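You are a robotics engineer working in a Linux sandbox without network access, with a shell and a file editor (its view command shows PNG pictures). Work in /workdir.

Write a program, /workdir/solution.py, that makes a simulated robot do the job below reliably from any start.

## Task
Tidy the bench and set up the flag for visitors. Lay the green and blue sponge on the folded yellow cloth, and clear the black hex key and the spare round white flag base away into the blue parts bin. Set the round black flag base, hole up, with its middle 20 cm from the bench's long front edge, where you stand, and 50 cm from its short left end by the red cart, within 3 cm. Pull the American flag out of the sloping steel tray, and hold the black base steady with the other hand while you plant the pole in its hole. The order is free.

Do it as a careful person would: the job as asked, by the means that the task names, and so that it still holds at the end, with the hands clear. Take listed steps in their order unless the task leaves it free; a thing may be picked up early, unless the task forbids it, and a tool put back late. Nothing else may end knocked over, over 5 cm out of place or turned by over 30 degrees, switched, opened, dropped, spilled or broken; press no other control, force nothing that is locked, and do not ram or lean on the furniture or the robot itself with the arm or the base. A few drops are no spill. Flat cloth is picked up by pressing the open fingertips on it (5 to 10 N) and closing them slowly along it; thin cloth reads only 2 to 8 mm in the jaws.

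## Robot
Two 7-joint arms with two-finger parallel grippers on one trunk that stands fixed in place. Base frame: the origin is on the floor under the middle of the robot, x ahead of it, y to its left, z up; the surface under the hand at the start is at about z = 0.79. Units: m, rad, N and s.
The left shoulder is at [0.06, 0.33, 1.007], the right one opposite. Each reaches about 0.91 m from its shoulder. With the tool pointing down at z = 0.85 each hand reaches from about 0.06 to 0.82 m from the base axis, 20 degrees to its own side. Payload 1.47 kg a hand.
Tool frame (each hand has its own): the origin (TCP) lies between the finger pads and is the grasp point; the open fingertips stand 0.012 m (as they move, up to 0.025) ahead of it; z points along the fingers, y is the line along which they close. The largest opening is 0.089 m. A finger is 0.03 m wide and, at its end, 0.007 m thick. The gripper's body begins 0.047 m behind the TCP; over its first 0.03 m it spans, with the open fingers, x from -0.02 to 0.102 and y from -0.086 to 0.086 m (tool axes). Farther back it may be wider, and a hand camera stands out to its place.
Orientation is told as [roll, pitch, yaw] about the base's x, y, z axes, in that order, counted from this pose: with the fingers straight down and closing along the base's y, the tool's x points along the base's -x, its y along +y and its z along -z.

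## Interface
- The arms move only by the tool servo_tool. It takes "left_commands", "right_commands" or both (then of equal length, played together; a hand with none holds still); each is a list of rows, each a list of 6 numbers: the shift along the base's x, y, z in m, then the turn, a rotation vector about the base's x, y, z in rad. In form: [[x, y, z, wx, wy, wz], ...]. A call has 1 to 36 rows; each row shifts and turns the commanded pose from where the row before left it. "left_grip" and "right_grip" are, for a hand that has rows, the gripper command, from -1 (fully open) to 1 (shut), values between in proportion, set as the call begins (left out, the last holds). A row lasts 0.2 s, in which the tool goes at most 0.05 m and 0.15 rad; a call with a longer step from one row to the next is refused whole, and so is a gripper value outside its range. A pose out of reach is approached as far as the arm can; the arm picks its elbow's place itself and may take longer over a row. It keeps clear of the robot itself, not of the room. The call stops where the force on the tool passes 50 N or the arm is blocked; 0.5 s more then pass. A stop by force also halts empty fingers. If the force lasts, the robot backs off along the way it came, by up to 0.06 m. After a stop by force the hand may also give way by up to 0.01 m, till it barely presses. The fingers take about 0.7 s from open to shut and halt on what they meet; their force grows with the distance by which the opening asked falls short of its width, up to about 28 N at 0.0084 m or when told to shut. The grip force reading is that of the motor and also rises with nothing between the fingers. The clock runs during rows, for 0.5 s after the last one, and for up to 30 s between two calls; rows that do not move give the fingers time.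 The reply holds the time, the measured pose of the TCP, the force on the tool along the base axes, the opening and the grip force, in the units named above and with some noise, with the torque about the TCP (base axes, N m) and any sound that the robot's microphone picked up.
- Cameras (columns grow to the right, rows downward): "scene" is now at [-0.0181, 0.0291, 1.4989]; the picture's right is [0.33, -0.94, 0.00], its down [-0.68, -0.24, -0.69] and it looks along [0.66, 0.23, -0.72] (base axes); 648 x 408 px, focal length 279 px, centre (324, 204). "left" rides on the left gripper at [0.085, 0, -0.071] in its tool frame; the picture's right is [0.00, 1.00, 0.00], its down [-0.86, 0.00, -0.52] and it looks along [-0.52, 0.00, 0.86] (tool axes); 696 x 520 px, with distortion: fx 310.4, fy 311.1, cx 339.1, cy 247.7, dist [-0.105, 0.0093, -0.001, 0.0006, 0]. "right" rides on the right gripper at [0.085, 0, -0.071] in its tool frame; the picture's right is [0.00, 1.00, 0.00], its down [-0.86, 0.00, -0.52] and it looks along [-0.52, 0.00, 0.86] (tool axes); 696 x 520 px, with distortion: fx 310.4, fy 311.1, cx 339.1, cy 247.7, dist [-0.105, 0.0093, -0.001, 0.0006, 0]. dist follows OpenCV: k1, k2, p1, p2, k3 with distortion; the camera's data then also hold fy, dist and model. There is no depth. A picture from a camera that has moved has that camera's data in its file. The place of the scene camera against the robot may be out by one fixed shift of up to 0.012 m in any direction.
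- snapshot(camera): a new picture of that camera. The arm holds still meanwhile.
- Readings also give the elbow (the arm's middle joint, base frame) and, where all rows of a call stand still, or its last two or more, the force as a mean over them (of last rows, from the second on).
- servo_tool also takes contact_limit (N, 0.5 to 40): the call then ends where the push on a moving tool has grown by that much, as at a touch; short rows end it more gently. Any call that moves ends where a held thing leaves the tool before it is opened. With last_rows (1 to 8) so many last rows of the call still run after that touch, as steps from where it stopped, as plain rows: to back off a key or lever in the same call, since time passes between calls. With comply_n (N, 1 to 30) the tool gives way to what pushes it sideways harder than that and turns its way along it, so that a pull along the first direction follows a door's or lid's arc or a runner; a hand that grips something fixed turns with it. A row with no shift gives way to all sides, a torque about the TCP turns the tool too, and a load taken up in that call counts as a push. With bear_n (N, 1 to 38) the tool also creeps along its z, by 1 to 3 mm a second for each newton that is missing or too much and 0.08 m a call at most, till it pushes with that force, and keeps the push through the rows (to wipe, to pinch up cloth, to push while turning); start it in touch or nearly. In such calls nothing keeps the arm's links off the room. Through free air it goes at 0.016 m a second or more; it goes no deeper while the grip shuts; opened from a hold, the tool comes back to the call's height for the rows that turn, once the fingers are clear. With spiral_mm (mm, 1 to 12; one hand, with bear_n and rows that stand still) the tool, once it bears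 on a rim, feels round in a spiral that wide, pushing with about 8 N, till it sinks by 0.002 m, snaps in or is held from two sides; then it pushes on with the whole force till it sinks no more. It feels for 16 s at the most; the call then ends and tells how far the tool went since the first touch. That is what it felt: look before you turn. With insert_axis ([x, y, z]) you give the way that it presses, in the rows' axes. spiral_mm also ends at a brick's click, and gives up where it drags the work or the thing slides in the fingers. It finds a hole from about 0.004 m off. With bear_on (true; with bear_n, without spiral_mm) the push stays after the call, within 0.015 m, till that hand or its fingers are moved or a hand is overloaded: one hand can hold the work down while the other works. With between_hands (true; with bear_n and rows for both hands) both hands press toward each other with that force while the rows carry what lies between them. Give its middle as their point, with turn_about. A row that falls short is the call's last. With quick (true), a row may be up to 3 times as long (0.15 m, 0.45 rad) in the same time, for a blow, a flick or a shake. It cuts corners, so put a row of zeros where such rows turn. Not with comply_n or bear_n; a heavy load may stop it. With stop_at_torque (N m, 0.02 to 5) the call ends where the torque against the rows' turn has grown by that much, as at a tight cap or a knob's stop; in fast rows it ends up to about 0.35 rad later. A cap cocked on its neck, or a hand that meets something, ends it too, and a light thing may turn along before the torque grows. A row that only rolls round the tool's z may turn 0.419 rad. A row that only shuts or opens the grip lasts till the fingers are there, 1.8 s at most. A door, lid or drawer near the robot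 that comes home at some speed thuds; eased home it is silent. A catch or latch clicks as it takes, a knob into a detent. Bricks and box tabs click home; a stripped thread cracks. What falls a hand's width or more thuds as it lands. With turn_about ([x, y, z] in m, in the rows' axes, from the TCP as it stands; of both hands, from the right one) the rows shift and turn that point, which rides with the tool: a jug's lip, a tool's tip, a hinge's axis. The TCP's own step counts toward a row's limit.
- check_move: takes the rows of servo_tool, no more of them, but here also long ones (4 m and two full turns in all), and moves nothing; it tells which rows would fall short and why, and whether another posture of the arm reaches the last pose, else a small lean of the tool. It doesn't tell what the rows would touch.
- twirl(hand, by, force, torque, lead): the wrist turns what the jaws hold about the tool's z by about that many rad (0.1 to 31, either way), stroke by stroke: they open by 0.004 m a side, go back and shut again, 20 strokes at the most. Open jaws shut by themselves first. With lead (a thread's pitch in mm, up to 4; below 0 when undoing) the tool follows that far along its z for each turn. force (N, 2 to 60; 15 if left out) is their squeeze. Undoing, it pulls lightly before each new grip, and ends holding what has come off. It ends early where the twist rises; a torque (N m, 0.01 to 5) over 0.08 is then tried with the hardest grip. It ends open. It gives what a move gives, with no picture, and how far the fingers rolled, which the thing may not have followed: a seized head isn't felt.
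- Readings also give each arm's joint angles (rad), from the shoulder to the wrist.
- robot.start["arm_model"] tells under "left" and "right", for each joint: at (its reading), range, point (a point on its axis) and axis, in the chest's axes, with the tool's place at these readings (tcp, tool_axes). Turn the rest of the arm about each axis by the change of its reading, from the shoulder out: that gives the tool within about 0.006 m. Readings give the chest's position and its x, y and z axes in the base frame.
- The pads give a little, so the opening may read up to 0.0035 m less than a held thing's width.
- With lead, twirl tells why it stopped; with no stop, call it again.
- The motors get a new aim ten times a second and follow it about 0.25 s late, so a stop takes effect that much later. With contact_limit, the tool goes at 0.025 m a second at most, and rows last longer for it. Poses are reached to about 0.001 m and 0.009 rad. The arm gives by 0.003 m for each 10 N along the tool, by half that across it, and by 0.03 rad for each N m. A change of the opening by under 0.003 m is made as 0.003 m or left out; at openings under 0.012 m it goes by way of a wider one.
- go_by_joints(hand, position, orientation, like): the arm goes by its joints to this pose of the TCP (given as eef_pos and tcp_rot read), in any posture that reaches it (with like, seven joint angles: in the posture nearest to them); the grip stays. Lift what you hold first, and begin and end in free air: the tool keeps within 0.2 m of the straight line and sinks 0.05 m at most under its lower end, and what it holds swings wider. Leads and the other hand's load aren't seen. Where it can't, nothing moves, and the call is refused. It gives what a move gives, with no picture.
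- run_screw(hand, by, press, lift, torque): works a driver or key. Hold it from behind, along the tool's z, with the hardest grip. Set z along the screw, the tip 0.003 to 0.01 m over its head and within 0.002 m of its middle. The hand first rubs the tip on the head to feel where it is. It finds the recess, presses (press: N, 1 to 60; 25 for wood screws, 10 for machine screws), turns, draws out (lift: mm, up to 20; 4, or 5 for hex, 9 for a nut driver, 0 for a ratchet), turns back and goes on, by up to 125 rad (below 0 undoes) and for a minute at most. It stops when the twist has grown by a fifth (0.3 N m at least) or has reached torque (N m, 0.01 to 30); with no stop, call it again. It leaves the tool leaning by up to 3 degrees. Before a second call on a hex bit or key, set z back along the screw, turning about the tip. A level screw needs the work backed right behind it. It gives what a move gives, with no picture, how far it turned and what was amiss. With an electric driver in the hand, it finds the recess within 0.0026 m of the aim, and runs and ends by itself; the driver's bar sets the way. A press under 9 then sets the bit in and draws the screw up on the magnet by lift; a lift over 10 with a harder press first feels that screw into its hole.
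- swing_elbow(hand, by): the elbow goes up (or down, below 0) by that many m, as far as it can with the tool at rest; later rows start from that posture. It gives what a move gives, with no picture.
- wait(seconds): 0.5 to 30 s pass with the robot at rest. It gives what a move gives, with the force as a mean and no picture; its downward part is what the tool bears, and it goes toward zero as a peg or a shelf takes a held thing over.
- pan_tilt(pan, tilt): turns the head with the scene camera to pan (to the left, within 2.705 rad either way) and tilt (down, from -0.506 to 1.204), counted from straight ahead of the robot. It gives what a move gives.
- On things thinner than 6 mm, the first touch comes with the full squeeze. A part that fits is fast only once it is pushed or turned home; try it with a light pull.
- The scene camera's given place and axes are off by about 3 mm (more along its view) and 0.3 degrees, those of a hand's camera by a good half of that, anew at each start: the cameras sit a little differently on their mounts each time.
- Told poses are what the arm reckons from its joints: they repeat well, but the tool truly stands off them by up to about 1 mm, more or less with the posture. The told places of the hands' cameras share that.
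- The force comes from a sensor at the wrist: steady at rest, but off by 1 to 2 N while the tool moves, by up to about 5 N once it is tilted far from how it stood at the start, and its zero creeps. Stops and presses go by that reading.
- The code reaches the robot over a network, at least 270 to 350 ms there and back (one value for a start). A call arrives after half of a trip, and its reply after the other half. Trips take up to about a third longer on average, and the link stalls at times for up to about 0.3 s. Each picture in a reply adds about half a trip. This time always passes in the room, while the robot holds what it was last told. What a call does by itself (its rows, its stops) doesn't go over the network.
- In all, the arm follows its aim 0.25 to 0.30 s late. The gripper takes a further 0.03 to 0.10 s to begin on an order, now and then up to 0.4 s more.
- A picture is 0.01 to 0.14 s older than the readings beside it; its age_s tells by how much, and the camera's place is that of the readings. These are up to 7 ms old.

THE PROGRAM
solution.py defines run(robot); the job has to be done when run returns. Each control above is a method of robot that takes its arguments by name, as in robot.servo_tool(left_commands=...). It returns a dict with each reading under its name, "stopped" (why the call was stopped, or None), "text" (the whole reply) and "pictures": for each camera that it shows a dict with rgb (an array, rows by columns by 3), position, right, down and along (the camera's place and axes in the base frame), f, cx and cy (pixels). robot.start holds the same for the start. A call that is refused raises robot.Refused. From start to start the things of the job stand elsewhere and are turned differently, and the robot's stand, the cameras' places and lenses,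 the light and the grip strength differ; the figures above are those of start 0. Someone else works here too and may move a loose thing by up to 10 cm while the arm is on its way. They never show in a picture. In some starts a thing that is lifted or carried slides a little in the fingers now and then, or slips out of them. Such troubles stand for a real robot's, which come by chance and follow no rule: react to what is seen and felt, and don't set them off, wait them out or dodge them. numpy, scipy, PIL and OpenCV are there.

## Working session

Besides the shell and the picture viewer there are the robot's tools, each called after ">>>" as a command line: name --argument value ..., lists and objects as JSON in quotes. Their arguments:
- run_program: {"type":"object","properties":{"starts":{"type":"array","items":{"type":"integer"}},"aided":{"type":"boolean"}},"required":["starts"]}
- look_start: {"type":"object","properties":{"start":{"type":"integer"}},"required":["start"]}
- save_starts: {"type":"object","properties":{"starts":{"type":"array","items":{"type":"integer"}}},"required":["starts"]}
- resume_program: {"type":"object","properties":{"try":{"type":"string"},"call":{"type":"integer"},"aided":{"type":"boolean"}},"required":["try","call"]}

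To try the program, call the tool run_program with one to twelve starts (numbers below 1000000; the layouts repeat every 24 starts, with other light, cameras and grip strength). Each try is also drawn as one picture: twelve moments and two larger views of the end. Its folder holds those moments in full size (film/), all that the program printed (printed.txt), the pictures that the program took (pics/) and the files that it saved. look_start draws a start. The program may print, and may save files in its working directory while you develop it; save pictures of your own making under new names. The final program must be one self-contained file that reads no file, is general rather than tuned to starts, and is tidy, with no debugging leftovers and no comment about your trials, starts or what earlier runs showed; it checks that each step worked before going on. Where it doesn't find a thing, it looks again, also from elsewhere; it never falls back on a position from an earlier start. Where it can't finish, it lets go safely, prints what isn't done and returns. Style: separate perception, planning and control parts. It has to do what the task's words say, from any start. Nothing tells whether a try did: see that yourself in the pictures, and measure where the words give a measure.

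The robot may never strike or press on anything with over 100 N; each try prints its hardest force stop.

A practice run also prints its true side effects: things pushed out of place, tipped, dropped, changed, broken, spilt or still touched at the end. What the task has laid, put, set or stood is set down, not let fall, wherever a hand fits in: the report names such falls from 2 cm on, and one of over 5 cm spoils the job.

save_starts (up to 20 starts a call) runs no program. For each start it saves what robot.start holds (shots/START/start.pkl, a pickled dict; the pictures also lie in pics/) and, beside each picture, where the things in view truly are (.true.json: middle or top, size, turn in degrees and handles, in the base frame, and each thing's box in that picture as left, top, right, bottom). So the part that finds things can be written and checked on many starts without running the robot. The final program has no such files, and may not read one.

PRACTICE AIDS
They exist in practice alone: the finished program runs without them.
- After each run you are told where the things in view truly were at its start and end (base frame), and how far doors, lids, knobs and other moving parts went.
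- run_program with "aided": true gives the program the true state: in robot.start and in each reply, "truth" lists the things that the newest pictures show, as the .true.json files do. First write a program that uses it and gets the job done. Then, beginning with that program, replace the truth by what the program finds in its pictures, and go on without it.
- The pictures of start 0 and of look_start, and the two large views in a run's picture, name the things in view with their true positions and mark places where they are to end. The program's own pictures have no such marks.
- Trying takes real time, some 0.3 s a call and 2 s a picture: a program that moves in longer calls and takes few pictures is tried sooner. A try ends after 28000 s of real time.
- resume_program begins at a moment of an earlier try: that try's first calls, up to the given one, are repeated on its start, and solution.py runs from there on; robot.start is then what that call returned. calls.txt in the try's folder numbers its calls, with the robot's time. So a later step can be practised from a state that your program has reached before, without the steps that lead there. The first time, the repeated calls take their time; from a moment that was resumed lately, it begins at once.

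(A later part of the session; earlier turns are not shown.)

View /workdir/runs/036_start8/film.png

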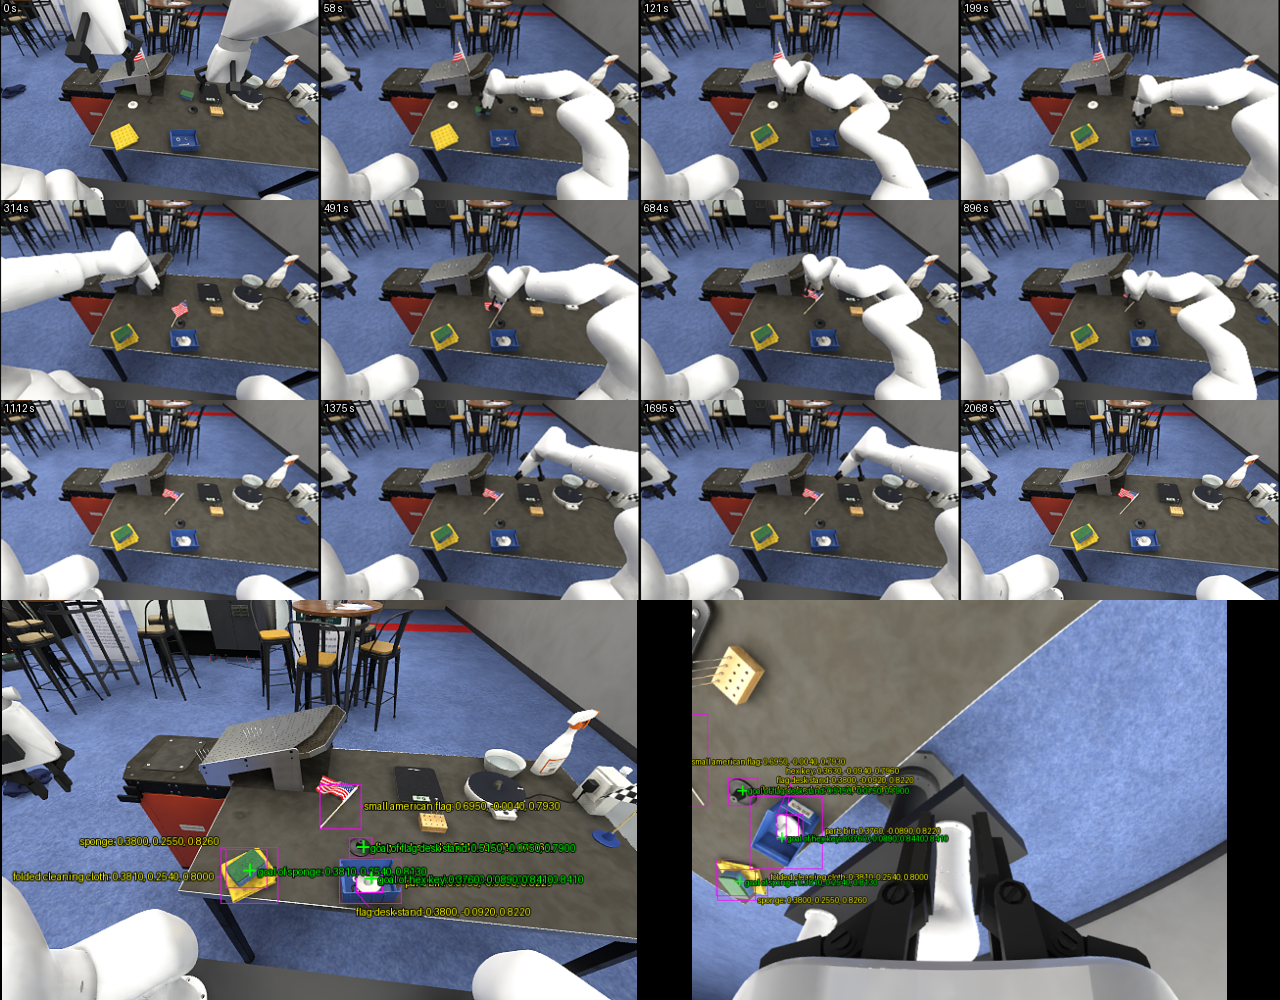

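```bash
cd /workdir; ls; wc -l src/*; cat src/p5_job.py
```

```text
dev
pics
runs
shots
solution.py
src
start0
   231 src/p1_shapes.py
   717 src/p2_perception.py
   619 src/p3_planning.py
   125 src/p4_control.py
   758 src/p5_job.py
  2450 total
# ======================================================================================
# The job
# ======================================================================================

WORDS = {"sponge": "the sponge", "cloth": "the cloth", "bin": "the parts bin", "key": "the hex key",
         "white": "the white base", "black": "the black base", "flag": "the flag"}
TASKS = {"sponge": "laying the sponge on the cloth", "key": "putting the hex key in the bin",
         "white": "putting the white base in the bin", "black": "setting the black base in its place",
         "flag": "planting the flag"}
RESTS_ON = {"sponge": ("cloth",), "key": (), "white": ("key",), "black": (), "flag": ()}
LOOKOUTS = ((0.42, -0.68), (0.28, -0.28), (0.22, -0.58), (0.50, -0.42), (0.38, -0.10), (0.15, -0.85))
ALL_ROUND = np.arange(12) * np.pi / 6
TOWARD_TRAY = [("left", bearing) for bearing in (-0.75, -0.1, 0.35, -1.05, -0.4, 0.6, 1.2)]
TOWARD_BASE = [("left", -0.9), ("right", 1.3), ("right", 0.9), ("left", -0.5), ("left", -1.4), ("right", 1.8)]


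def other(side):
    return SIDES[1 - SIDES.index(side)]


class Worker:
    """Looking and getting about."""

    def __init__(self, robot):
        self.body = Body(robot)
        self.scene = None
        self.start = robot.start
        self.failed = []
        self.passed = {side: [] for side in SIDES}

    def free_hands(self):
        return [side for side in SIDES if self.body.holds[side] is None]

    def balanced(self, view):
        return view.balance(lambda points: on_top(self.scene.bench, points, 0.01))

    def view(self, camera, picture=None):
        """A view of the bench, without what the robot, its load and the tray hide."""
        view = View(picture or self.body.picture(camera), self.body.in_the_way(camera), self.scene.tray)
        hold = self.body.holds[camera]
        if hold:
            margin = 0.003 if isinstance(hold, Pole) else 0.008
            view.hide(carry(hold.spheres(), *self.body.pose(camera)) + (0, 0, 0, margin))
        return self.balanced(view)

    def room(self, side, without=(), alone=False):
        spheres = np.zeros((0, 4)) if alone else self.body.spheres(other(side)) + (0, 0, 0, 0.005)
        return Room(self.scene.solids(without), spheres)

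    def stances(self, side, hand, room, options, **how):
        """The options that can be taken, the best first; those like a failed one count as worse."""
        options = [replace(o, cost=o.cost + 1.5 * sum(o.is_like(f) for f in self.failed)) for o in options]
        return settle(self.body.arms[side], hand, room, options, **how)

    def travel(self, side, joints):
        """Takes an arm to a posture by a free way, which is planned anew if the arm strays from it."""
        body, arm = self.body, self.body.arms[side]
        for _ in range(3):
            points, axes = arm.pose(np.array([body.joints(side), joints]))
            if (np.abs(joints - body.joints(side)).max() < 0.2 and np.linalg.norm(points[0] - points[1]) < 0.002
                    and np.abs(axes[0] - axes[1]).max() < 0.01):
                return
            path = find_path(arm, body.hand(side), self.room(side), body.joints(side), joints, self.passed[side][-8:])
            if path is None:
                raise Mishap(f"there is no free way for the {side} arm")
            self.passed[side] += path[:-1]
            if body.follow(side, path):
                return
            dev_log("ASTRAY", body.joints(side), path)  #DEV
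        raise Mishap(f"the {side} arm did not get where it was sent")

    def rise(self, side):
        """Takes a hand that is down at the bench up into free air."""
        point, axes = self.body.pose(side)
        height = BENCH_Z + 0.14 - point[2]
        if height > 0.015:
            self.body.shift(side, way_up(self.body.hand(side), self.room(side), point, axes, height), step=0.005, limit=6)

    def park(self, side):
        self.travel(side, parking_joints(self.body.arms[side]))

    def go_to(self, side, stance, opening):
        """Brings a hand, so far open, to the way back from a stance; the other one makes room."""
        self.park(other(side))
        self.body.grip(side, opening)
        self.travel(side, stance.joints)

    def aim(self, target, sides, bearings=ALL_ROUND, pitches=(-8, 10, 30, 50), distance=0.36):
        """Brings one of the hands' cameras to bear on a point. Tells which, or None if none can."""
        choices = []
        for side in sides:
            options = viewing_options(target, distance, bearings, pitches, self.room(side, ("flag",), True))
            choices += [(stance.cost + 0.15 * np.abs(stance.joints - self.body.joints(side)).max(), side, stance)
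                        for stance in self.stances(side, self.body.hand(side), self.room(side, alone=True), options)]
        if not choices:
            return None
        _, side, stance = min(choices, key=lambda choice: choice[0])
        self.park(other(side))
        self.travel(side, stance.joints)
        return side

    def notice(self, names, views, area=None):
        """Updates the places of those of the things that the views show, and names them."""
        seen = []
        for name in FINDERS:
            if name in names:
                place = self.scene.find(name, views, area)
                dev_seen(self, name, place)  #DEV
                if place:
                    self.scene.places[name] = place
                    seen.append(name)
        return seen

    def review_supports(self, view):
        """Updates the places of the cloth and the bin, if a view shows them whole or shows them gone."""
        for name in SUPPORTS.keys() & self.scene.places.keys():
            place = self.scene.find(name, [view], around(self.scene.places[name].point, 0.17))
            if place and (place.quality > 0.9 or self.scene.is_gone(name, view)):
                dev_seen(self, name, place)  #DEV
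                self.scene.places[name] = place

    def search(self, name, near=None):
        """Looks for a thing near a point, then all over the bench and from several sides."""
        self.scene.places.pop(name, None)
        targets = ([] if near is None else [near]) + [self.scene.bench.to_base((*spot, 0)) for spot in LOOKOUTS]
        for bearings, target in itertools.product((ALL_ROUND, (0.9, 1.4), (-0.9, -1.4)), targets):
            side = self.aim(target, self.free_hands(), bearings)
            if side:
                view = self.view(side)
                self.review_supports(view)
                if self.notice([name], [view]):
                    return
        raise Mishap(f"{WORDS[name]} was not found")

    def bench_from(self, pictures):
        views = [View(picture, self.body.in_the_way(camera)) for camera, picture in pictures.items()]
        return find_bench([view.balance(lambda p: (np.abs(p[..., 0] - 0.56) < 0.14) & (np.abs(p[..., 1]) < 0.4))
                           for view in views])

    def survey(self):
        """Finds the bench and what is on it."""
        pictures = {side: self.start["pictures"][side] for side in SIDES}
        bench = self.bench_from(pictures)
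        for pan in (0.5, 0.1, 0.9):
            if bench is None:
                self.body.call("pan_tilt", pan=pan, tilt=0.95)
                bench = self.bench_from({camera: self.body.picture(camera) for camera in ("scene", *SIDES)})
        if bench is None:
            raise Mishap("the bench was not found")
        self.scene = Scene(bench)
        dev_bench(self)  #DEV
        self.notice(FINDERS, [self.view(side, picture) for side, picture in pictures.items()])
        for side in sorted(SIDES, key=lambda s: -abs(self.body.pose(s)[0][1])):
            self.park(side)
        for spot in LOOKOUTS[:2]:
            missing = [name for name in FINDERS if name not in self.scene.places]
            side = missing and self.aim(bench.to_base((*spot, 0)), SIDES)
            if side:
                self.notice(missing, [self.view(side)])


class Tidier(Worker):
    """Taking things and setting them down."""

    def targets(self, name):
        if HOMES[name] is None:
            return spots_near(self.scene.goal(), 0.012, 1.0)
        home = self.scene.places[HOMES[name]]
        if name == "sponge":
            return spots_near(home.point + UP * CLOTH[2], 0.015, 0.5)
        return spots_in_bin(name, home)

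    def free_spots(self, name):
        """Roomy spots for a thing; the flag's heavy end has to point away from the bench's front edge."""
        spots = clear_spots(self.scene.bench, self.room("left", (name,), True), self.scene.goal())
        return [(spot, cost) for spot, cost in spots if name != "flag" or np.cos(spot.yaw - self.scene.bench.yaw) > -0.1]

    def settings(self, side, hold, targets, joints):
        """The stances that set a load down at the targets; those far from the posture `joints` count as worse."""
        hand = Hand(jaws_for(hold.name, hold.place).release, hold.spheres())
        room = self.room(side, (hold.name, *RESTS_ON[hold.name]), True)
        return sorted((replace(setting, cost=setting.cost + 0.2 * np.abs(setting.working_joints - joints).max())
                       for setting in self.stances(side, hand, room, hold.setting_options(targets))),
                      key=lambda setting: setting.cost)

    def choose(self, name, targets):
        """The cost, the hand and the grasp with which a thing is best brought to one of the targets."""
        place = self.scene.places[name]
        hand, options = Hand(jaws_for(name, place).meet), grasp_options(name, place)
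        plans = []
        for side in self.free_hands():
            for grasp in distinct(self.stances(side, hand, self.room(side, (name,), True), options, thorough=True))[:24]:
                if plans and grasp.cost + 0.3 > min(plan[0] for plan in plans):
                    break
                settings = self.settings(side, Hold(name, place, grasp.point, grasp.axes), targets, grasp.working_joints)
                if settings:
                    plans.append((grasp.cost + settings[0].cost, side, grasp))
        return min(plans, key=lambda plan: plan[0], default=None)

    def plan_move(self, name, may_relay):
        """The hand and the grasp for a thing, and whether it goes by way of a free spot; None if there are none."""
        direct = self.choose(name, self.targets(name))
        if may_relay and (direct is None or direct[0] > 5.5):
            relay = self.choose(name, self.free_spots(name))
            if relay and (direct is None or relay[0] + 2 < direct[0]):
                return *relay[1:], True
        return direct and (*direct[1:], False)

    def check_place(self, side, name, stance):
        """Looks at the thing that a stance is meant for. Gives the stance, corrected, or None if it has moved."""
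        planned, view = self.scene.places[name], self.view(side)
        if self.notice([name], [view], around(planned.point, 0.05 if name == "sponge" else 0.03)):
            return follow_thing(name, stance, planned, self.scene.places[name])
        if not self.scene.is_gone(name, view):
            return stance
        if not self.notice([name], [view]):
            self.search(name, planned.point)
        return None

    def descend(self, side, name, grasp):
        """Brings the open fingers down round a thing, for a thin one not quite. False if they meet something."""
        self.body.glide(side, grasp.point + grasp.back, grasp.axes)
        return self.body.glide(side, grasp.point + UP * 0.005 * (name in THIN), step=0.004, limit=4)

    def close_on(self, side, name, grasp):
        """Shuts the fingers, for a thin thing right down on what it lies on. Tells whether they hold it."""
        body, jaws = self.body, jaws_for(name, self.scene.places.get(name))
        if name in THIN:
            body.glide(side, grasp.point - UP * 0.005, step=0.001, limit=3)
            body.shift(side, -UP * 0.0012)
        body.grip(side, jaws.squeeze)
        if body.grips(side) and body.width(side) < jaws.widest:
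            return True
        body.grip(side, jaws.meet)
        return False

    def take(self, side, name, grasp):
        """Picks a thing up. False if it is no longer where the grasp was planned."""
        body = self.body
        self.go_to(side, grasp, jaws_for(name, self.scene.places[name]).meet)
        grasp = self.check_place(side, name, grasp)
        if grasp is None:
            return False
        if (self.descend(side, name, grasp) and not self.scene.is_gone(name, self.view(side))
                and self.close_on(side, name, grasp)):
            body.holds[side] = Hold(name, self.scene.places.pop(name), *body.pose(side))
            body.shift(side, grasp.back * 0.012 / grasp.back[2], step=0.004)
            return True
        self.failed.append(grasp)
        body.glide(side, grasp.point + grasp.back)
        if not self.notice([name], [self.view(side)]):
            self.search(name, grasp.point)
        return False

    def carry(self, side, targets):
        """Takes what a hand holds to over one of the targets, low above the bench where it can. Tells the setting."""
        body, arm, hold = self.body, self.body.arms[side], self.body.holds[side]
        settings = self.settings(side, hold, targets, body.joints(side))
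        if not settings:
            raise Mishap(f"there is no room to set {WORDS[hold.name]} down")
        self.park(other(side))
        room, floor = self.room(side), hold.point[2] - hold.place.point[2] + BENCH_Z
        for setting in distinct(settings)[:6] if body.pose(side)[0][2] < floor + 0.13 else ():
            route = setting.cost < settings[0].cost + 1.5 and low_route(
                arm, body.hand(side), room, self.scene.bench, body.pose(side), setting, floor)
            dev_log("route", route and np.round((route[0][:, 2] - floor) * 100).astype(int))  #DEV
            if route and can_follow(arm, self.room(side, ("trunk",)), body.joints(side), *route):
                dev_plan(hold.name + " low", side, setting)  #DEV
                if body.trace(side, *route, 0.011) and np.linalg.norm(body.pose(side)[0] - route[0][-1]) < 0.008:
                    dev_log("arrived at", body.joints(side).round(2))  #DEV
                    return setting
                break
        dev_plan(hold.name + " HIGH", side, settings[0])  #DEV
        self.rise(side)
        self.travel(side, settings[0].joints)
        return settings[0]

    def lower(self, side, setting):
        """Lowers what a hand holds till it rests, and lets go. False if it meets something on the way."""
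        body, hold = self.body, self.body.holds[side]
        body.glide(side, np.r_[setting.point[:2], body.pose(side)[0][2]], setting.axes)
        if body.glide(side, setting.point + UP * 0.025, step=0.004, limit=4):
< truncated lines 297-464 >
...     self.go_to(side, grasp, opening)
        plane = sight_pole(self.close_view(side), pole, (0.04, 0.14), 0.012, 0.08)
        if plane is None:
            self.failed.append(grasp)
            raise Mishap("the pole is not where it seemed to be")
        seen, distance = pole_in([plane], pole), (grasp.point - pole.tip) @ pole.axis
        return seen, replace(grasp, point=grasp.point + seen.at(distance) - pole.at(distance))

    def pull_flag(self, pole):
        """Pulls the flag out of the tray along its pole, and takes it out from over the tray."""
        body, grasp = self.body, self.pole_grasp(pole, pole_options(pole), POLE_OPENING)
        if grasp is None:
            raise Mishap("the flag is out of reach")
        dev_pole("in tray", pole)  #DEV
        pole, grasp = self.approach_pole("left", pole, grasp, POLE_OPENING)
        if body.glide("left", grasp.point, step=0.004, limit=3):
            body.grip("left", 0.0)
            if body.grips("left") and body.width("left") < jaws_for("flag").widest:
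                body.holds["left"] = pole.into(*body.pose("left"))
                if body.shift("left", pole.axis * 0.06, step=0.004, limit=12):
                    self.scene.flag_solids, self.flag_left_tray = [], True
                    body.shift("left", -0.13 * heading(self.scene.bench.yaw), step=0.015)
                    return
        self.failed.append(grasp)
        body.let_go("left", POLE_OPENING)
        body.shift("left", grasp.back, step=0.01)
        raise Mishap("the pole could not be pulled out")

    def lift_flag(self, side, pole, grasp):
        """Picks the fallen flag up; one that leans steeply is drawn out along its pole."""
        body = self.body
        pole, grasp = self.approach_pole(side, pole, grasp, jaws_for("flag").meet)
        if not (self.descend(side, "flag", grasp) and self.close_on(side, "flag", grasp)):
            self.failed.append(grasp)
            body.glide(side, grasp.point + grasp.back)
            raise Mishap("the pole could not be picked up")
        body.holds[side], self.scene.flag_solids = pole.into(*body.pose(side)), []
        body.shift(side, 0.05 * (pole.axis if pole.axis[2] > 0.4 else UP), step=0.004, limit=10)

    def drag_flag(self, side, pole, stance):
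        """Draws the lying flag by its cloth away from what keeps the fingers off its pole."""
        dev_plan("drag", side, stance)  #DEV
        self.failed.append(stance)
        self.go_to(side, stance, 0.0)
        if self.body.glide(side, stance.point + UP * 0.012, step=0.004, limit=4):
            self.body.glide(side, stance.point - UP * 0.006, step=0.001, limit=4)
            self.body.shift(side, DRAG * pole.fly, step=0.004, limit=15)
        self.clear_hands()

    def best_hand(self, opening, options):
        """The free hand that takes one of the stances at the flag best, and that stance; or twice None."""
        choices = [(side, stance) for side in self.free_hands()
                   for stance in self.stances(side, Hand(opening), self.room(side, ("flag",), True), options)[:1]]
        return min(choices, key=lambda choice: choice[1].cost, default=(None, None))

    def recover_flag(self, pole):
        """Picks the fallen flag up. Where the left hand can't take it as it needs it, it is moved first."""
        opening = jaws_for("flag").meet
        grasp = self.pole_grasp(pole, lifting_options(pole, for_planting=True), opening)
        if grasp:
            self.lift_flag("left", pole, grasp)
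            return self.rise("left")
        side, grasp = self.best_hand(opening, lifting_options(pole, for_planting=False))
        if side:
            self.lift_flag(side, pole, grasp)
            return self.lay_flag_down()
        side, stance = self.best_hand(0.0, dragging_options(pole, self.scene.bench, self.room("left", ("flag",), True)))
        if side:
            return self.drag_flag(side, pole, stance)
        raise Mishap("no hand can get at the flag")

    def fetch_flag(self):
        """Goes for the flag: in the tray as long as it may be there, else on the bench."""
        pole = not self.flag_left_tray and self.find_pole(TOWARD_TRAY, self.scene.upright_in_tray(), 0.09, 0.25)
        if pole:
            self.scene.flag_solids = pole.parts()
            self.pull_flag(pole)
        else:
            self.recover_flag(self.search_flag())

    def held_pole(self):
        return self.body.holds["left"].out_of(*self.body.pose("left"))

    def measure_pole(self, reach, lean, with_end):
        """Corrects how the pole lies in the left hand, from a view of each hand's camera."""
        guess, views = self.held_pole(), [self.close_view(side) for side in SIDES]
        planes = [sight_pole(view, guess, (0.004, 0.07), reach, lean) for view in views]
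        pole = None if any(plane is None for plane in planes) else pole_in(planes, guess)
        if pole and with_end:
            pole = with_tip(views[1], pole)
        held = pole and pole.into(*self.body.pose("left"))
        dev_pole("held", pole or guess)  #DEV
        if not held or not sits_well(held):
            raise Skew("the pole does not sit in the hand as it should")
        self.body.holds["left"] = held
        if np.linalg.norm(pole.tip - guess.tip) > 0.015:
            raise Mishap("the pole has shifted in the hand")

    def steady_base(self, steadying):
        """Takes hold of the base, and on the way measures the pole that hovers over it."""
        body = self.body
        body.grip("right", BASE_OPENING)
        self.travel("right", steadying.joints)
        place = self.scene.places["black"]
        if self.check_place("right", "black", steadying) is None:
            raise Mishap("the black base has moved")
        self.scene.places["black"] = place
        self.move_tip(place.point + UP * (BOSS_HEIGHT + HOVER), step=0.015)
        self.measure_pole(0.03, 0.35, with_end=True)
        if body.glide("right", steadying.point, step=0.004, limit=4):
            body.grip("right", 0.0)
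            if 0.012 < body.width("right") < 0.03:
                return
        self.failed.append(steadying)
        raise Mishap("the black base could not be held")

    def sight_mouth(self, planting):
        """Draws the pole back, or tips it, till the left camera has the base in view. Tells where the hole opens."""
        place = expected = self.scene.places["black"]
        views = [self.close_view("right")]
        for slant in (SLANT, SLANT / 2):
            self.body.glide("left", *base_outlook(planting, place, slant), step=0.015)
            view = self.scene.masked("black", self.view("left"))
            dev_log("base in sight", view.sees(place.to_base(ring(DISC_RADIUS, 0, 24))))  #DEV
            if view.sees(place.to_base(ring(DISC_RADIUS, 0, 24))) > 0.2 + 0.3 * (slant == SLANT):
                views.append(view)
                break
        for reach in (0.014, 0.004):
            place = replace(place, point=nearest_in([sight_base(view, place, reach) for view in views], place.point))
        dev_seen(self, "black", place)  #DEV
        if place.distance(expected) > 0.015:
            raise Mishap("the black base is not where it was held")
        return place.point + UP * BOSS_HEIGHT

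    def move_tip(self, point, **how):
        """Brings the pole's tip to a point, with the pole upright."""
        held, axes = self.body.holds["left"], self.body.pose("left")[1]
        axes = align(axes @ held.axis, UP) @ axes
        return self.body.glide("left", point - axes @ held.tip, axes, **how)

    def feel_for_hole(self, mouth):
        """Taps the rim on both sides of the hole's likely place, so that the pole can't pass beside the boss,
        then round that place till the pole goes in. Tells the height of the rim; None if it failed."""
        guess, rim, doubt = HoleGuess(), mouth[2], 0.008
        aside = 0.004 * unit(self.body.pose("right")[1][:2, 2])
        for probe in [aside, -aside] + [None] * 12:
            self.move_tip(np.r_[mouth[:2] + (guess.best() if probe is None else probe), rim + doubt], step=0.002)
            self.body.shift("left", -UP * (2 * doubt + 0.003), step=0.001, limit=2)
            tip = self.held_pole().tip
            dev_log("tap", (tip - mouth) * 1e3)  #DEV
            if tip[2] < rim - doubt:
                return rim if probe is None else None
            guess.rule_out((tip - mouth)[:2])
            rim, doubt = tip[2], 0.003
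            self.body.shift("left", UP * doubt)
        return None

    def insert(self, planting):
        """Lines the pole up over the hole by both cameras, and pushes it home."""
        for _ in range(2):
            mouth = self.sight_mouth(planting)
            self.move_tip(mouth + UP * HOVER, step=0.015)
            if not self.move_tip(mouth + UP * 0.011, step=0.004, limit=3):
                break
            self.measure_pole(0.008, 0.12, with_end=False)
            rim = self.feel_for_hole(mouth)
            if rim is not None:
                home = not self.body.shift("left", -UP * HOLE_DEPTH, step=0.0015, limit=5)
                dev_log("depth", rim - self.held_pole().tip[2], home)  #DEV
                if home and rim - self.held_pole().tip[2] > 0.6 * HOLE_DEPTH:
                    return
            self.raise_pole(planting)
        self.failed.append(planting)
        raise Mishap("the pole did not go into the hole")

    def raise_pole(self, planting):
        rise = (planting.point + planting.back - self.body.pose("left")[0])[2]
        self.body.shift("left", UP * max(rise, 0), step=0.005)

    def leave_base(self, steadying):
        self.body.grip("right", BASE_OPENING)
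        self.body.shift("right", steadying.back * (0.4, 0.4, 0.15), step=0.005)
        self.body.glide("right", steadying.point + steadying.back, step=0.015)

    def plant(self):
        """Plants the held flag in the base and lets go of both. Tells how the pole was left."""
        body = self.body
        steadying, planting = self.plan_planting(body.holds["left"], body.pose("left")[1], body.joints("left"))
        dev_plan("steady", "right", steadying)  #DEV
        dev_plan("plant", "left", planting)  #DEV
        self.park("right")
        self.travel("left", planting.joints)
        try:
            self.steady_base(steadying)
            self.insert(planting)
            pole = self.held_pole()
            body.let_go("left", POLE_OPENING)
            body.shift("left", planting.back * (0.6, 0.6, 0.35), step=0.008)
            body.glide("left", planting.point + planting.back, step=0.015)
            self.scene.flag_solids = pole.parts()
            return pole
        finally:
            if body.holds["left"]:
                self.raise_pole(planting)
            if body.pose("right")[0][2] < steadying.point[2] + 0.06:
                self.leave_base(steadying)

    def flag_stands(self, pole):
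        """Whether the pole, with the hands away from it, still stands as it was left."""
        seen = self.find_pole(TOWARD_BASE, pole, 0.02, 0.15)
        dev_pole("standing", seen or pole)  #DEV
        return seen is not None and np.linalg.norm(seen.tip - pole.tip) < 0.015 and seen.axis[2] > 0.985

    def lay_flag_down(self):
        for side, hold in self.body.holds.items():
            if isinstance(hold, Pole):
                self.body.holds[side] = as_lying(hold)
        self.clear_hands()

    def set_up_flag(self):
        """Plants the flag. One that has fallen, or that twice sits badly in the hand, is taken up from the bench."""
        self.bring("black")
        skews = 0
        for _ in range(10):
            try:
                if self.body.holds["left"] is None:
                    self.fetch_flag()
                if self.body.holds["left"]:
                    self.bring("black")
                    if self.flag_stands(self.plant()):
                        return
            except Mishap as mishap:
                print(f"With the flag: {mishap}.")
                skews += isinstance(mishap, Skew)
                if skews == 2:
                    skews = 0
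                    self.lay_flag_down()
                self.clear_hands()
        raise Mishap("too many tries failed")


class Job(Planter):
    """The whole job, and what is left undone of it."""

    def __init__(self, robot):
        super().__init__(robot)
        self.undone = dict.fromkeys(TASKS, "it was not begun")

    def attempt(self, names):
        """Does those of these tasks that are still to do; a failed one doesn't stop the others."""
        for name in filter(self.undone.__contains__, names):
            try:
                self.set_up_flag() if name == "flag" else self.bring(name)
                del self.undone[name]
            except Exception as trouble:
                dev_trace(trouble)  #DEV
                self.undone[name] = str(trouble)
                self.make_safe()

    def give_up_loads(self):
        """The last resort: lowers what is still held till it meets something, and lets go."""
        for side in SIDES:
            point = self.body.pose(side)[0]
            if self.body.holds[side] and on_top(self.scene.bench, point, 0.03):
                self.body.shift(side, UP * (BENCH_Z - point[2]), step=0.004, limit=3)
                self.body.let_go(side, self.body.width(side) + 0.025)
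                self.rise(side)

    def make_safe(self):
        """Frees the hands and takes them away from the bench, as far as that can be done."""
        for step in (self.lay_flag_down, self.give_up_loads, lambda: self.park("right"), lambda: self.park("left")):
            try:
                step()
            except Exception as trouble:
                dev_trace(trouble)  #DEV
                print(f"In clearing the hands: {trouble}.")

    def inspect(self):
        """Looks at the cloth and the bin once more; what is no longer there is to be done again."""
        for name in ("sponge", "white"):
            side = name not in self.undone and self.aim(self.scene.places[name].point, SIDES)
            if side:
                view = self.view(side)
                self.review_supports(view)
                if self.scene.is_gone(name, view) or not self.scene.is_home(name):
                    del self.scene.places[name]
                    self.undone[name] = "it did not stay in its place"

    def work(self):
        self.survey()
        try:
            self.attempt(("sponge", "key", "black", "key", "white", "sponge", "key", "black", "flag"))
            self.inspect()
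            self.attempt(("sponge", "white"))
        finally:
            self.make_safe()


def run(robot):
    job = Job(robot)
    try:
        job.work()
    except Exception as trouble:
        dev_trace(trouble)  #DEV
        print(f"Stopped: {trouble}.")
    for name, why in job.undone.items():
        print(f"Not done: {TASKS[name]} ({why}).")
    if not job.undone:
        print("The bench is tidy and the flag stands.")
```

```bash
cd /workdir; sed -n 285,470p src/p5_job.py
```

```text
        dev_log("set down at", round(height, 4))  #DEV
        if height < 0.021:
            body.let_go(side, jaws_for(hold.name, hold.place).release)
            body.shift(side, UP * 0.03, step=0.01)
        body.glide(side, setting.point + setting.back)
        return body.holds[side] is None

    def put(self, side, relay):
        """Sets down what a hand holds, where it belongs or on a free spot, and looks where it lies."""
        hold = self.body.holds[side]
        name, home = hold.name, None if relay else HOMES[hold.name]
        for _ in range(4):
            setting = self.carry(side, self.free_spots(name) if relay else self.targets(name))
            if home is None or not self.scene.is_gone(home, self.view(side)):
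                if self.lower(side, setting):
                    return self.check_setting(side, hold, setting.target, home)
                self.failed.append(setting)
            if home:
                self.rise(side)
                self.search(home, setting.target.point)
        raise Mishap(f"{WORDS[name]} could not be set down")

    def check_setting(self, side, hold, target, home):
        """Finds a thing that was just let go. Low in the bin it may be out of sight."""
        view = self.view(side)
        stayed = home is None or not self.scene.is_gone(home, view)
        if not stayed:
            self.search(home, target.point)
        if stayed and self.notice([hold.name], [view], around(target.point, 0.06)):
            return
        if stayed and home == "bin":
            self.scene.places[hold.name] = replace(target, form=hold.place.form)
        else:
            self.search(hold.name, target.point)

    def clear_hands(self):
        """After a mishap: sets down what is held and raises the hands off the bench."""
        for side in SIDES:
            if isinstance(self.body.holds[side], Hold):
                self.put(side, relay=True)
            if self.body.holds[side] is None and self.body.width(side) < 0.01:
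                self.body.grip(side, 0.02)
            self.rise(side)

    def bring(self, name):
        """Brings a thing to where it belongs, even if it is moved or slips. If it fell there, it is set down anew."""
        last_seen, fell, relays, dead_ends = None, False, 0, 0
        for tries in range(10):
            for needed in filter(None, (HOMES[name], name)):
                if needed not in self.scene.places:
                    self.search(needed, last_seen)
            home = self.scene.is_home(name)
            wanted = fell or not self.scene.is_home(name, neatly=tries < 3)
            plan = wanted and self.plan_move(name, relays < 2 and not home)
            if home and not plan:
                return
            if not plan:
                dead_ends += 1
                if dead_ends > 1:
                    raise Mishap(f"no hand can get at {WORDS[name]}")
                self.search(name, self.scene.places[name].point)
                continue
            (side, grasp, relay), fell = plan, False
            dev_plan(name, side, grasp, relay)  #DEV
            try:
                if self.take(side, name, grasp):
                    relays += relay
                    self.put(side, relay)
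            except Mishap as mishap:
                print(f"With {WORDS[name]}: {mishap}.")
                last_seen, fell = np.r_[self.body.pose(side)[0][:2], BENCH_Z], isinstance(mishap, Slip)
                self.failed.append(grasp)
                self.clear_hands()
        raise Mishap("too many tries failed")


class Planter(Tidier):
    """Taking the flag with the left hand, and planting it while the right one holds the base."""

    def __init__(self, robot):
        super().__init__(robot)
        self.flag_left_tray = False

    def park(self, side):
        if isinstance(self.body.holds[side], Pole):
            for stance in self.stances(side, self.body.hand(side), self.room(side, alone=True),
                                       waiting_options(self.body.arms[side]), near=self.body.joints(side))[:1]:
                return self.travel(side, stance.joints)
        return super().park(side)

    def check_setting(self, side, hold, target, home):
        if hold.name != "flag":
            super().check_setting(side, hold, target, home)

    def close_view(self, side):
        """A view for the pole, which stands in front of everything but the camera's own hand."""
        return self.balanced(View(self.body.picture(side), self.body.own_hand(side)))

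    def find_pole(self, outlooks, guess, reach, lean):
        """A standing pole near the guess, from two views at least half a radian apart; None if there is none."""
        planes = []
        for hand, bearing in outlooks:
            side = self.aim(guess.at(0.09), [hand], [bearing], (54, 45, 62), 0.27)
            plane = side and sight_pole(self.close_view(side), guess, (0.035, 0.15), reach, lean)
            if plane is None:
                continue
            for earlier in reversed(planes):
                if abs(earlier[:3] @ plane[:3]) < 0.88:
                    return pole_in([earlier, plane], guess)
            planes.append(plane)
        return None

    def flag_outlooks(self, sights):
        """Points to look at, each with its bearings: all over the bench till stripes are seen, then those."""
        for spot in (GOAL_ON_BENCH, *LOOKOUTS):
            if not sights:
                yield self.scene.bench.to_base((*spot, 0)), ALL_ROUND
        for bearing in (-0.9, 0.9, -1.9, 1.9, 0.0, np.pi, -1.4, 1.4):
            if sights:
                yield find_stripes(sights[-3:]), [bearing]

    def search_flag(self):
        """Finds the fallen flag. Till then the arms keep above the height to which it may lean."""
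        scene, known, sights = self.scene, self.scene.flag_solids, []
        scene.flag_solids = known + [scene.bench.to_base(LOW_OVER_BENCH)]
        try:
            for target, bearings in self.flag_outlooks(sights):
                side = self.aim(target, self.free_hands(), bearings, (12, 25, -5), 0.43)
                sight = side and FlagSight(self.view(side), scene.bench)
                dev_log("stripes", bearings[:1], side, sight and sight.stripes)  #DEV
                if sight and sight.stripes is not None:
                    sights.append(sight)
                    pole = find_fallen_flag(sights[-3:])
                    if pole:
                        known, self.flag_left_tray = pole.parts(), True
                        return pole
            raise Mishap("the flag was not found")
        finally:
            scene.flag_solids = known

    def plan_planting(self, held, axes, near=None):
        """A stance for each hand at the base, clear of one another, for a pole held so in a hand with these axes."""
        place, arm = self.scene.places.get("black", Place(self.scene.goal())), self.body.arms["right"]
        hand, room = Hand(2 * POLE_RADIUS, held.spheres()[5:]), self.room("right", ("black", "flag"), True)
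        plans = []
        for steadying in self.stances("right", Hand(BASE_OPENING), room, steadying_options(place), thorough=True):
            if plans and steadying.cost > min(plan[0] for plan in plans):
                break
            right = whole_arm(arm, Hand(2 * BOSS_RADIUS), steadying.working_joints, steadying.point, steadying.axes)
            plantings = self.stances("left", hand, Room(self.scene.solids(("black", "flag")), right),
                                     planting_options(held, axes, place, steadying.target, room), near=near)
            plans += [(steadying.cost + planting.cost, steadying, planting) for planting in plantings[:1]]
        if not plans:
            raise Mishap("the hands can't both get at the base")
        return min(plans, key=lambda plan: plan[0])[1:]

    def pole_grasp(self, pole, options, opening):
        """The grasp on a pole from which the left arm best gets on to planting it; None if it reaches none."""
        _, planting = self.plan_planting(pole.into(options[0].point, options[0].axes), options[0].axes)
        grasps = self.stances("left", Hand(opening), self.room("left", ("flag",), True), options, near=planting.joints)
        return grasps[0] if grasps else None

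    def approach_pole(self, side, pole, grasp, opening):
        """Brings a hand near the pole and looks where that really is. Tells the pole and the corrected grasp."""
        dev_plan("pole", side, grasp)  #DEV
        self.go_to(side, grasp, opening)
        plane = sight_pole(self.close_view(side), pole, (0.04, 0.14), 0.012, 0.08)
        if plane is None:
            self.failed.append(grasp)
            raise Mishap("the pole is not where it seemed to be")
        seen, distance = pole_in([plane], pole), (grasp.point - pole.tip) @ pole.axis
        return seen, replace(grasp, point=grasp.point + seen.at(distance) - pole.at(distance))

    def pull_flag(self, pole):
        """Pulls the flag out of the tray along its pole, and takes it out from over the tray."""
        body, grasp = self.body, self.pole_grasp(pole, pole_options(pole), POLE_OPENING)
        if grasp is None:
            raise Mishap("the flag is out of reach")
        dev_pole("in tray", pole)  #DEV
        pole, grasp = self.approach_pole("left", pole, grasp, POLE_OPENING)
        if body.glide("left", grasp.point, step=0.004, limit=3):
            body.grip("left", 0.0)
            if body.grips("left") and body.width("left") < jaws_for("flag").widest:
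                body.holds["left"] = pole.into(*body.pose("left"))
                if body.shift("left", pole.axis * 0.06, step=0.004, limit=12):
                    self.scene.flag_solids, self.flag_left_tray = [], True
```

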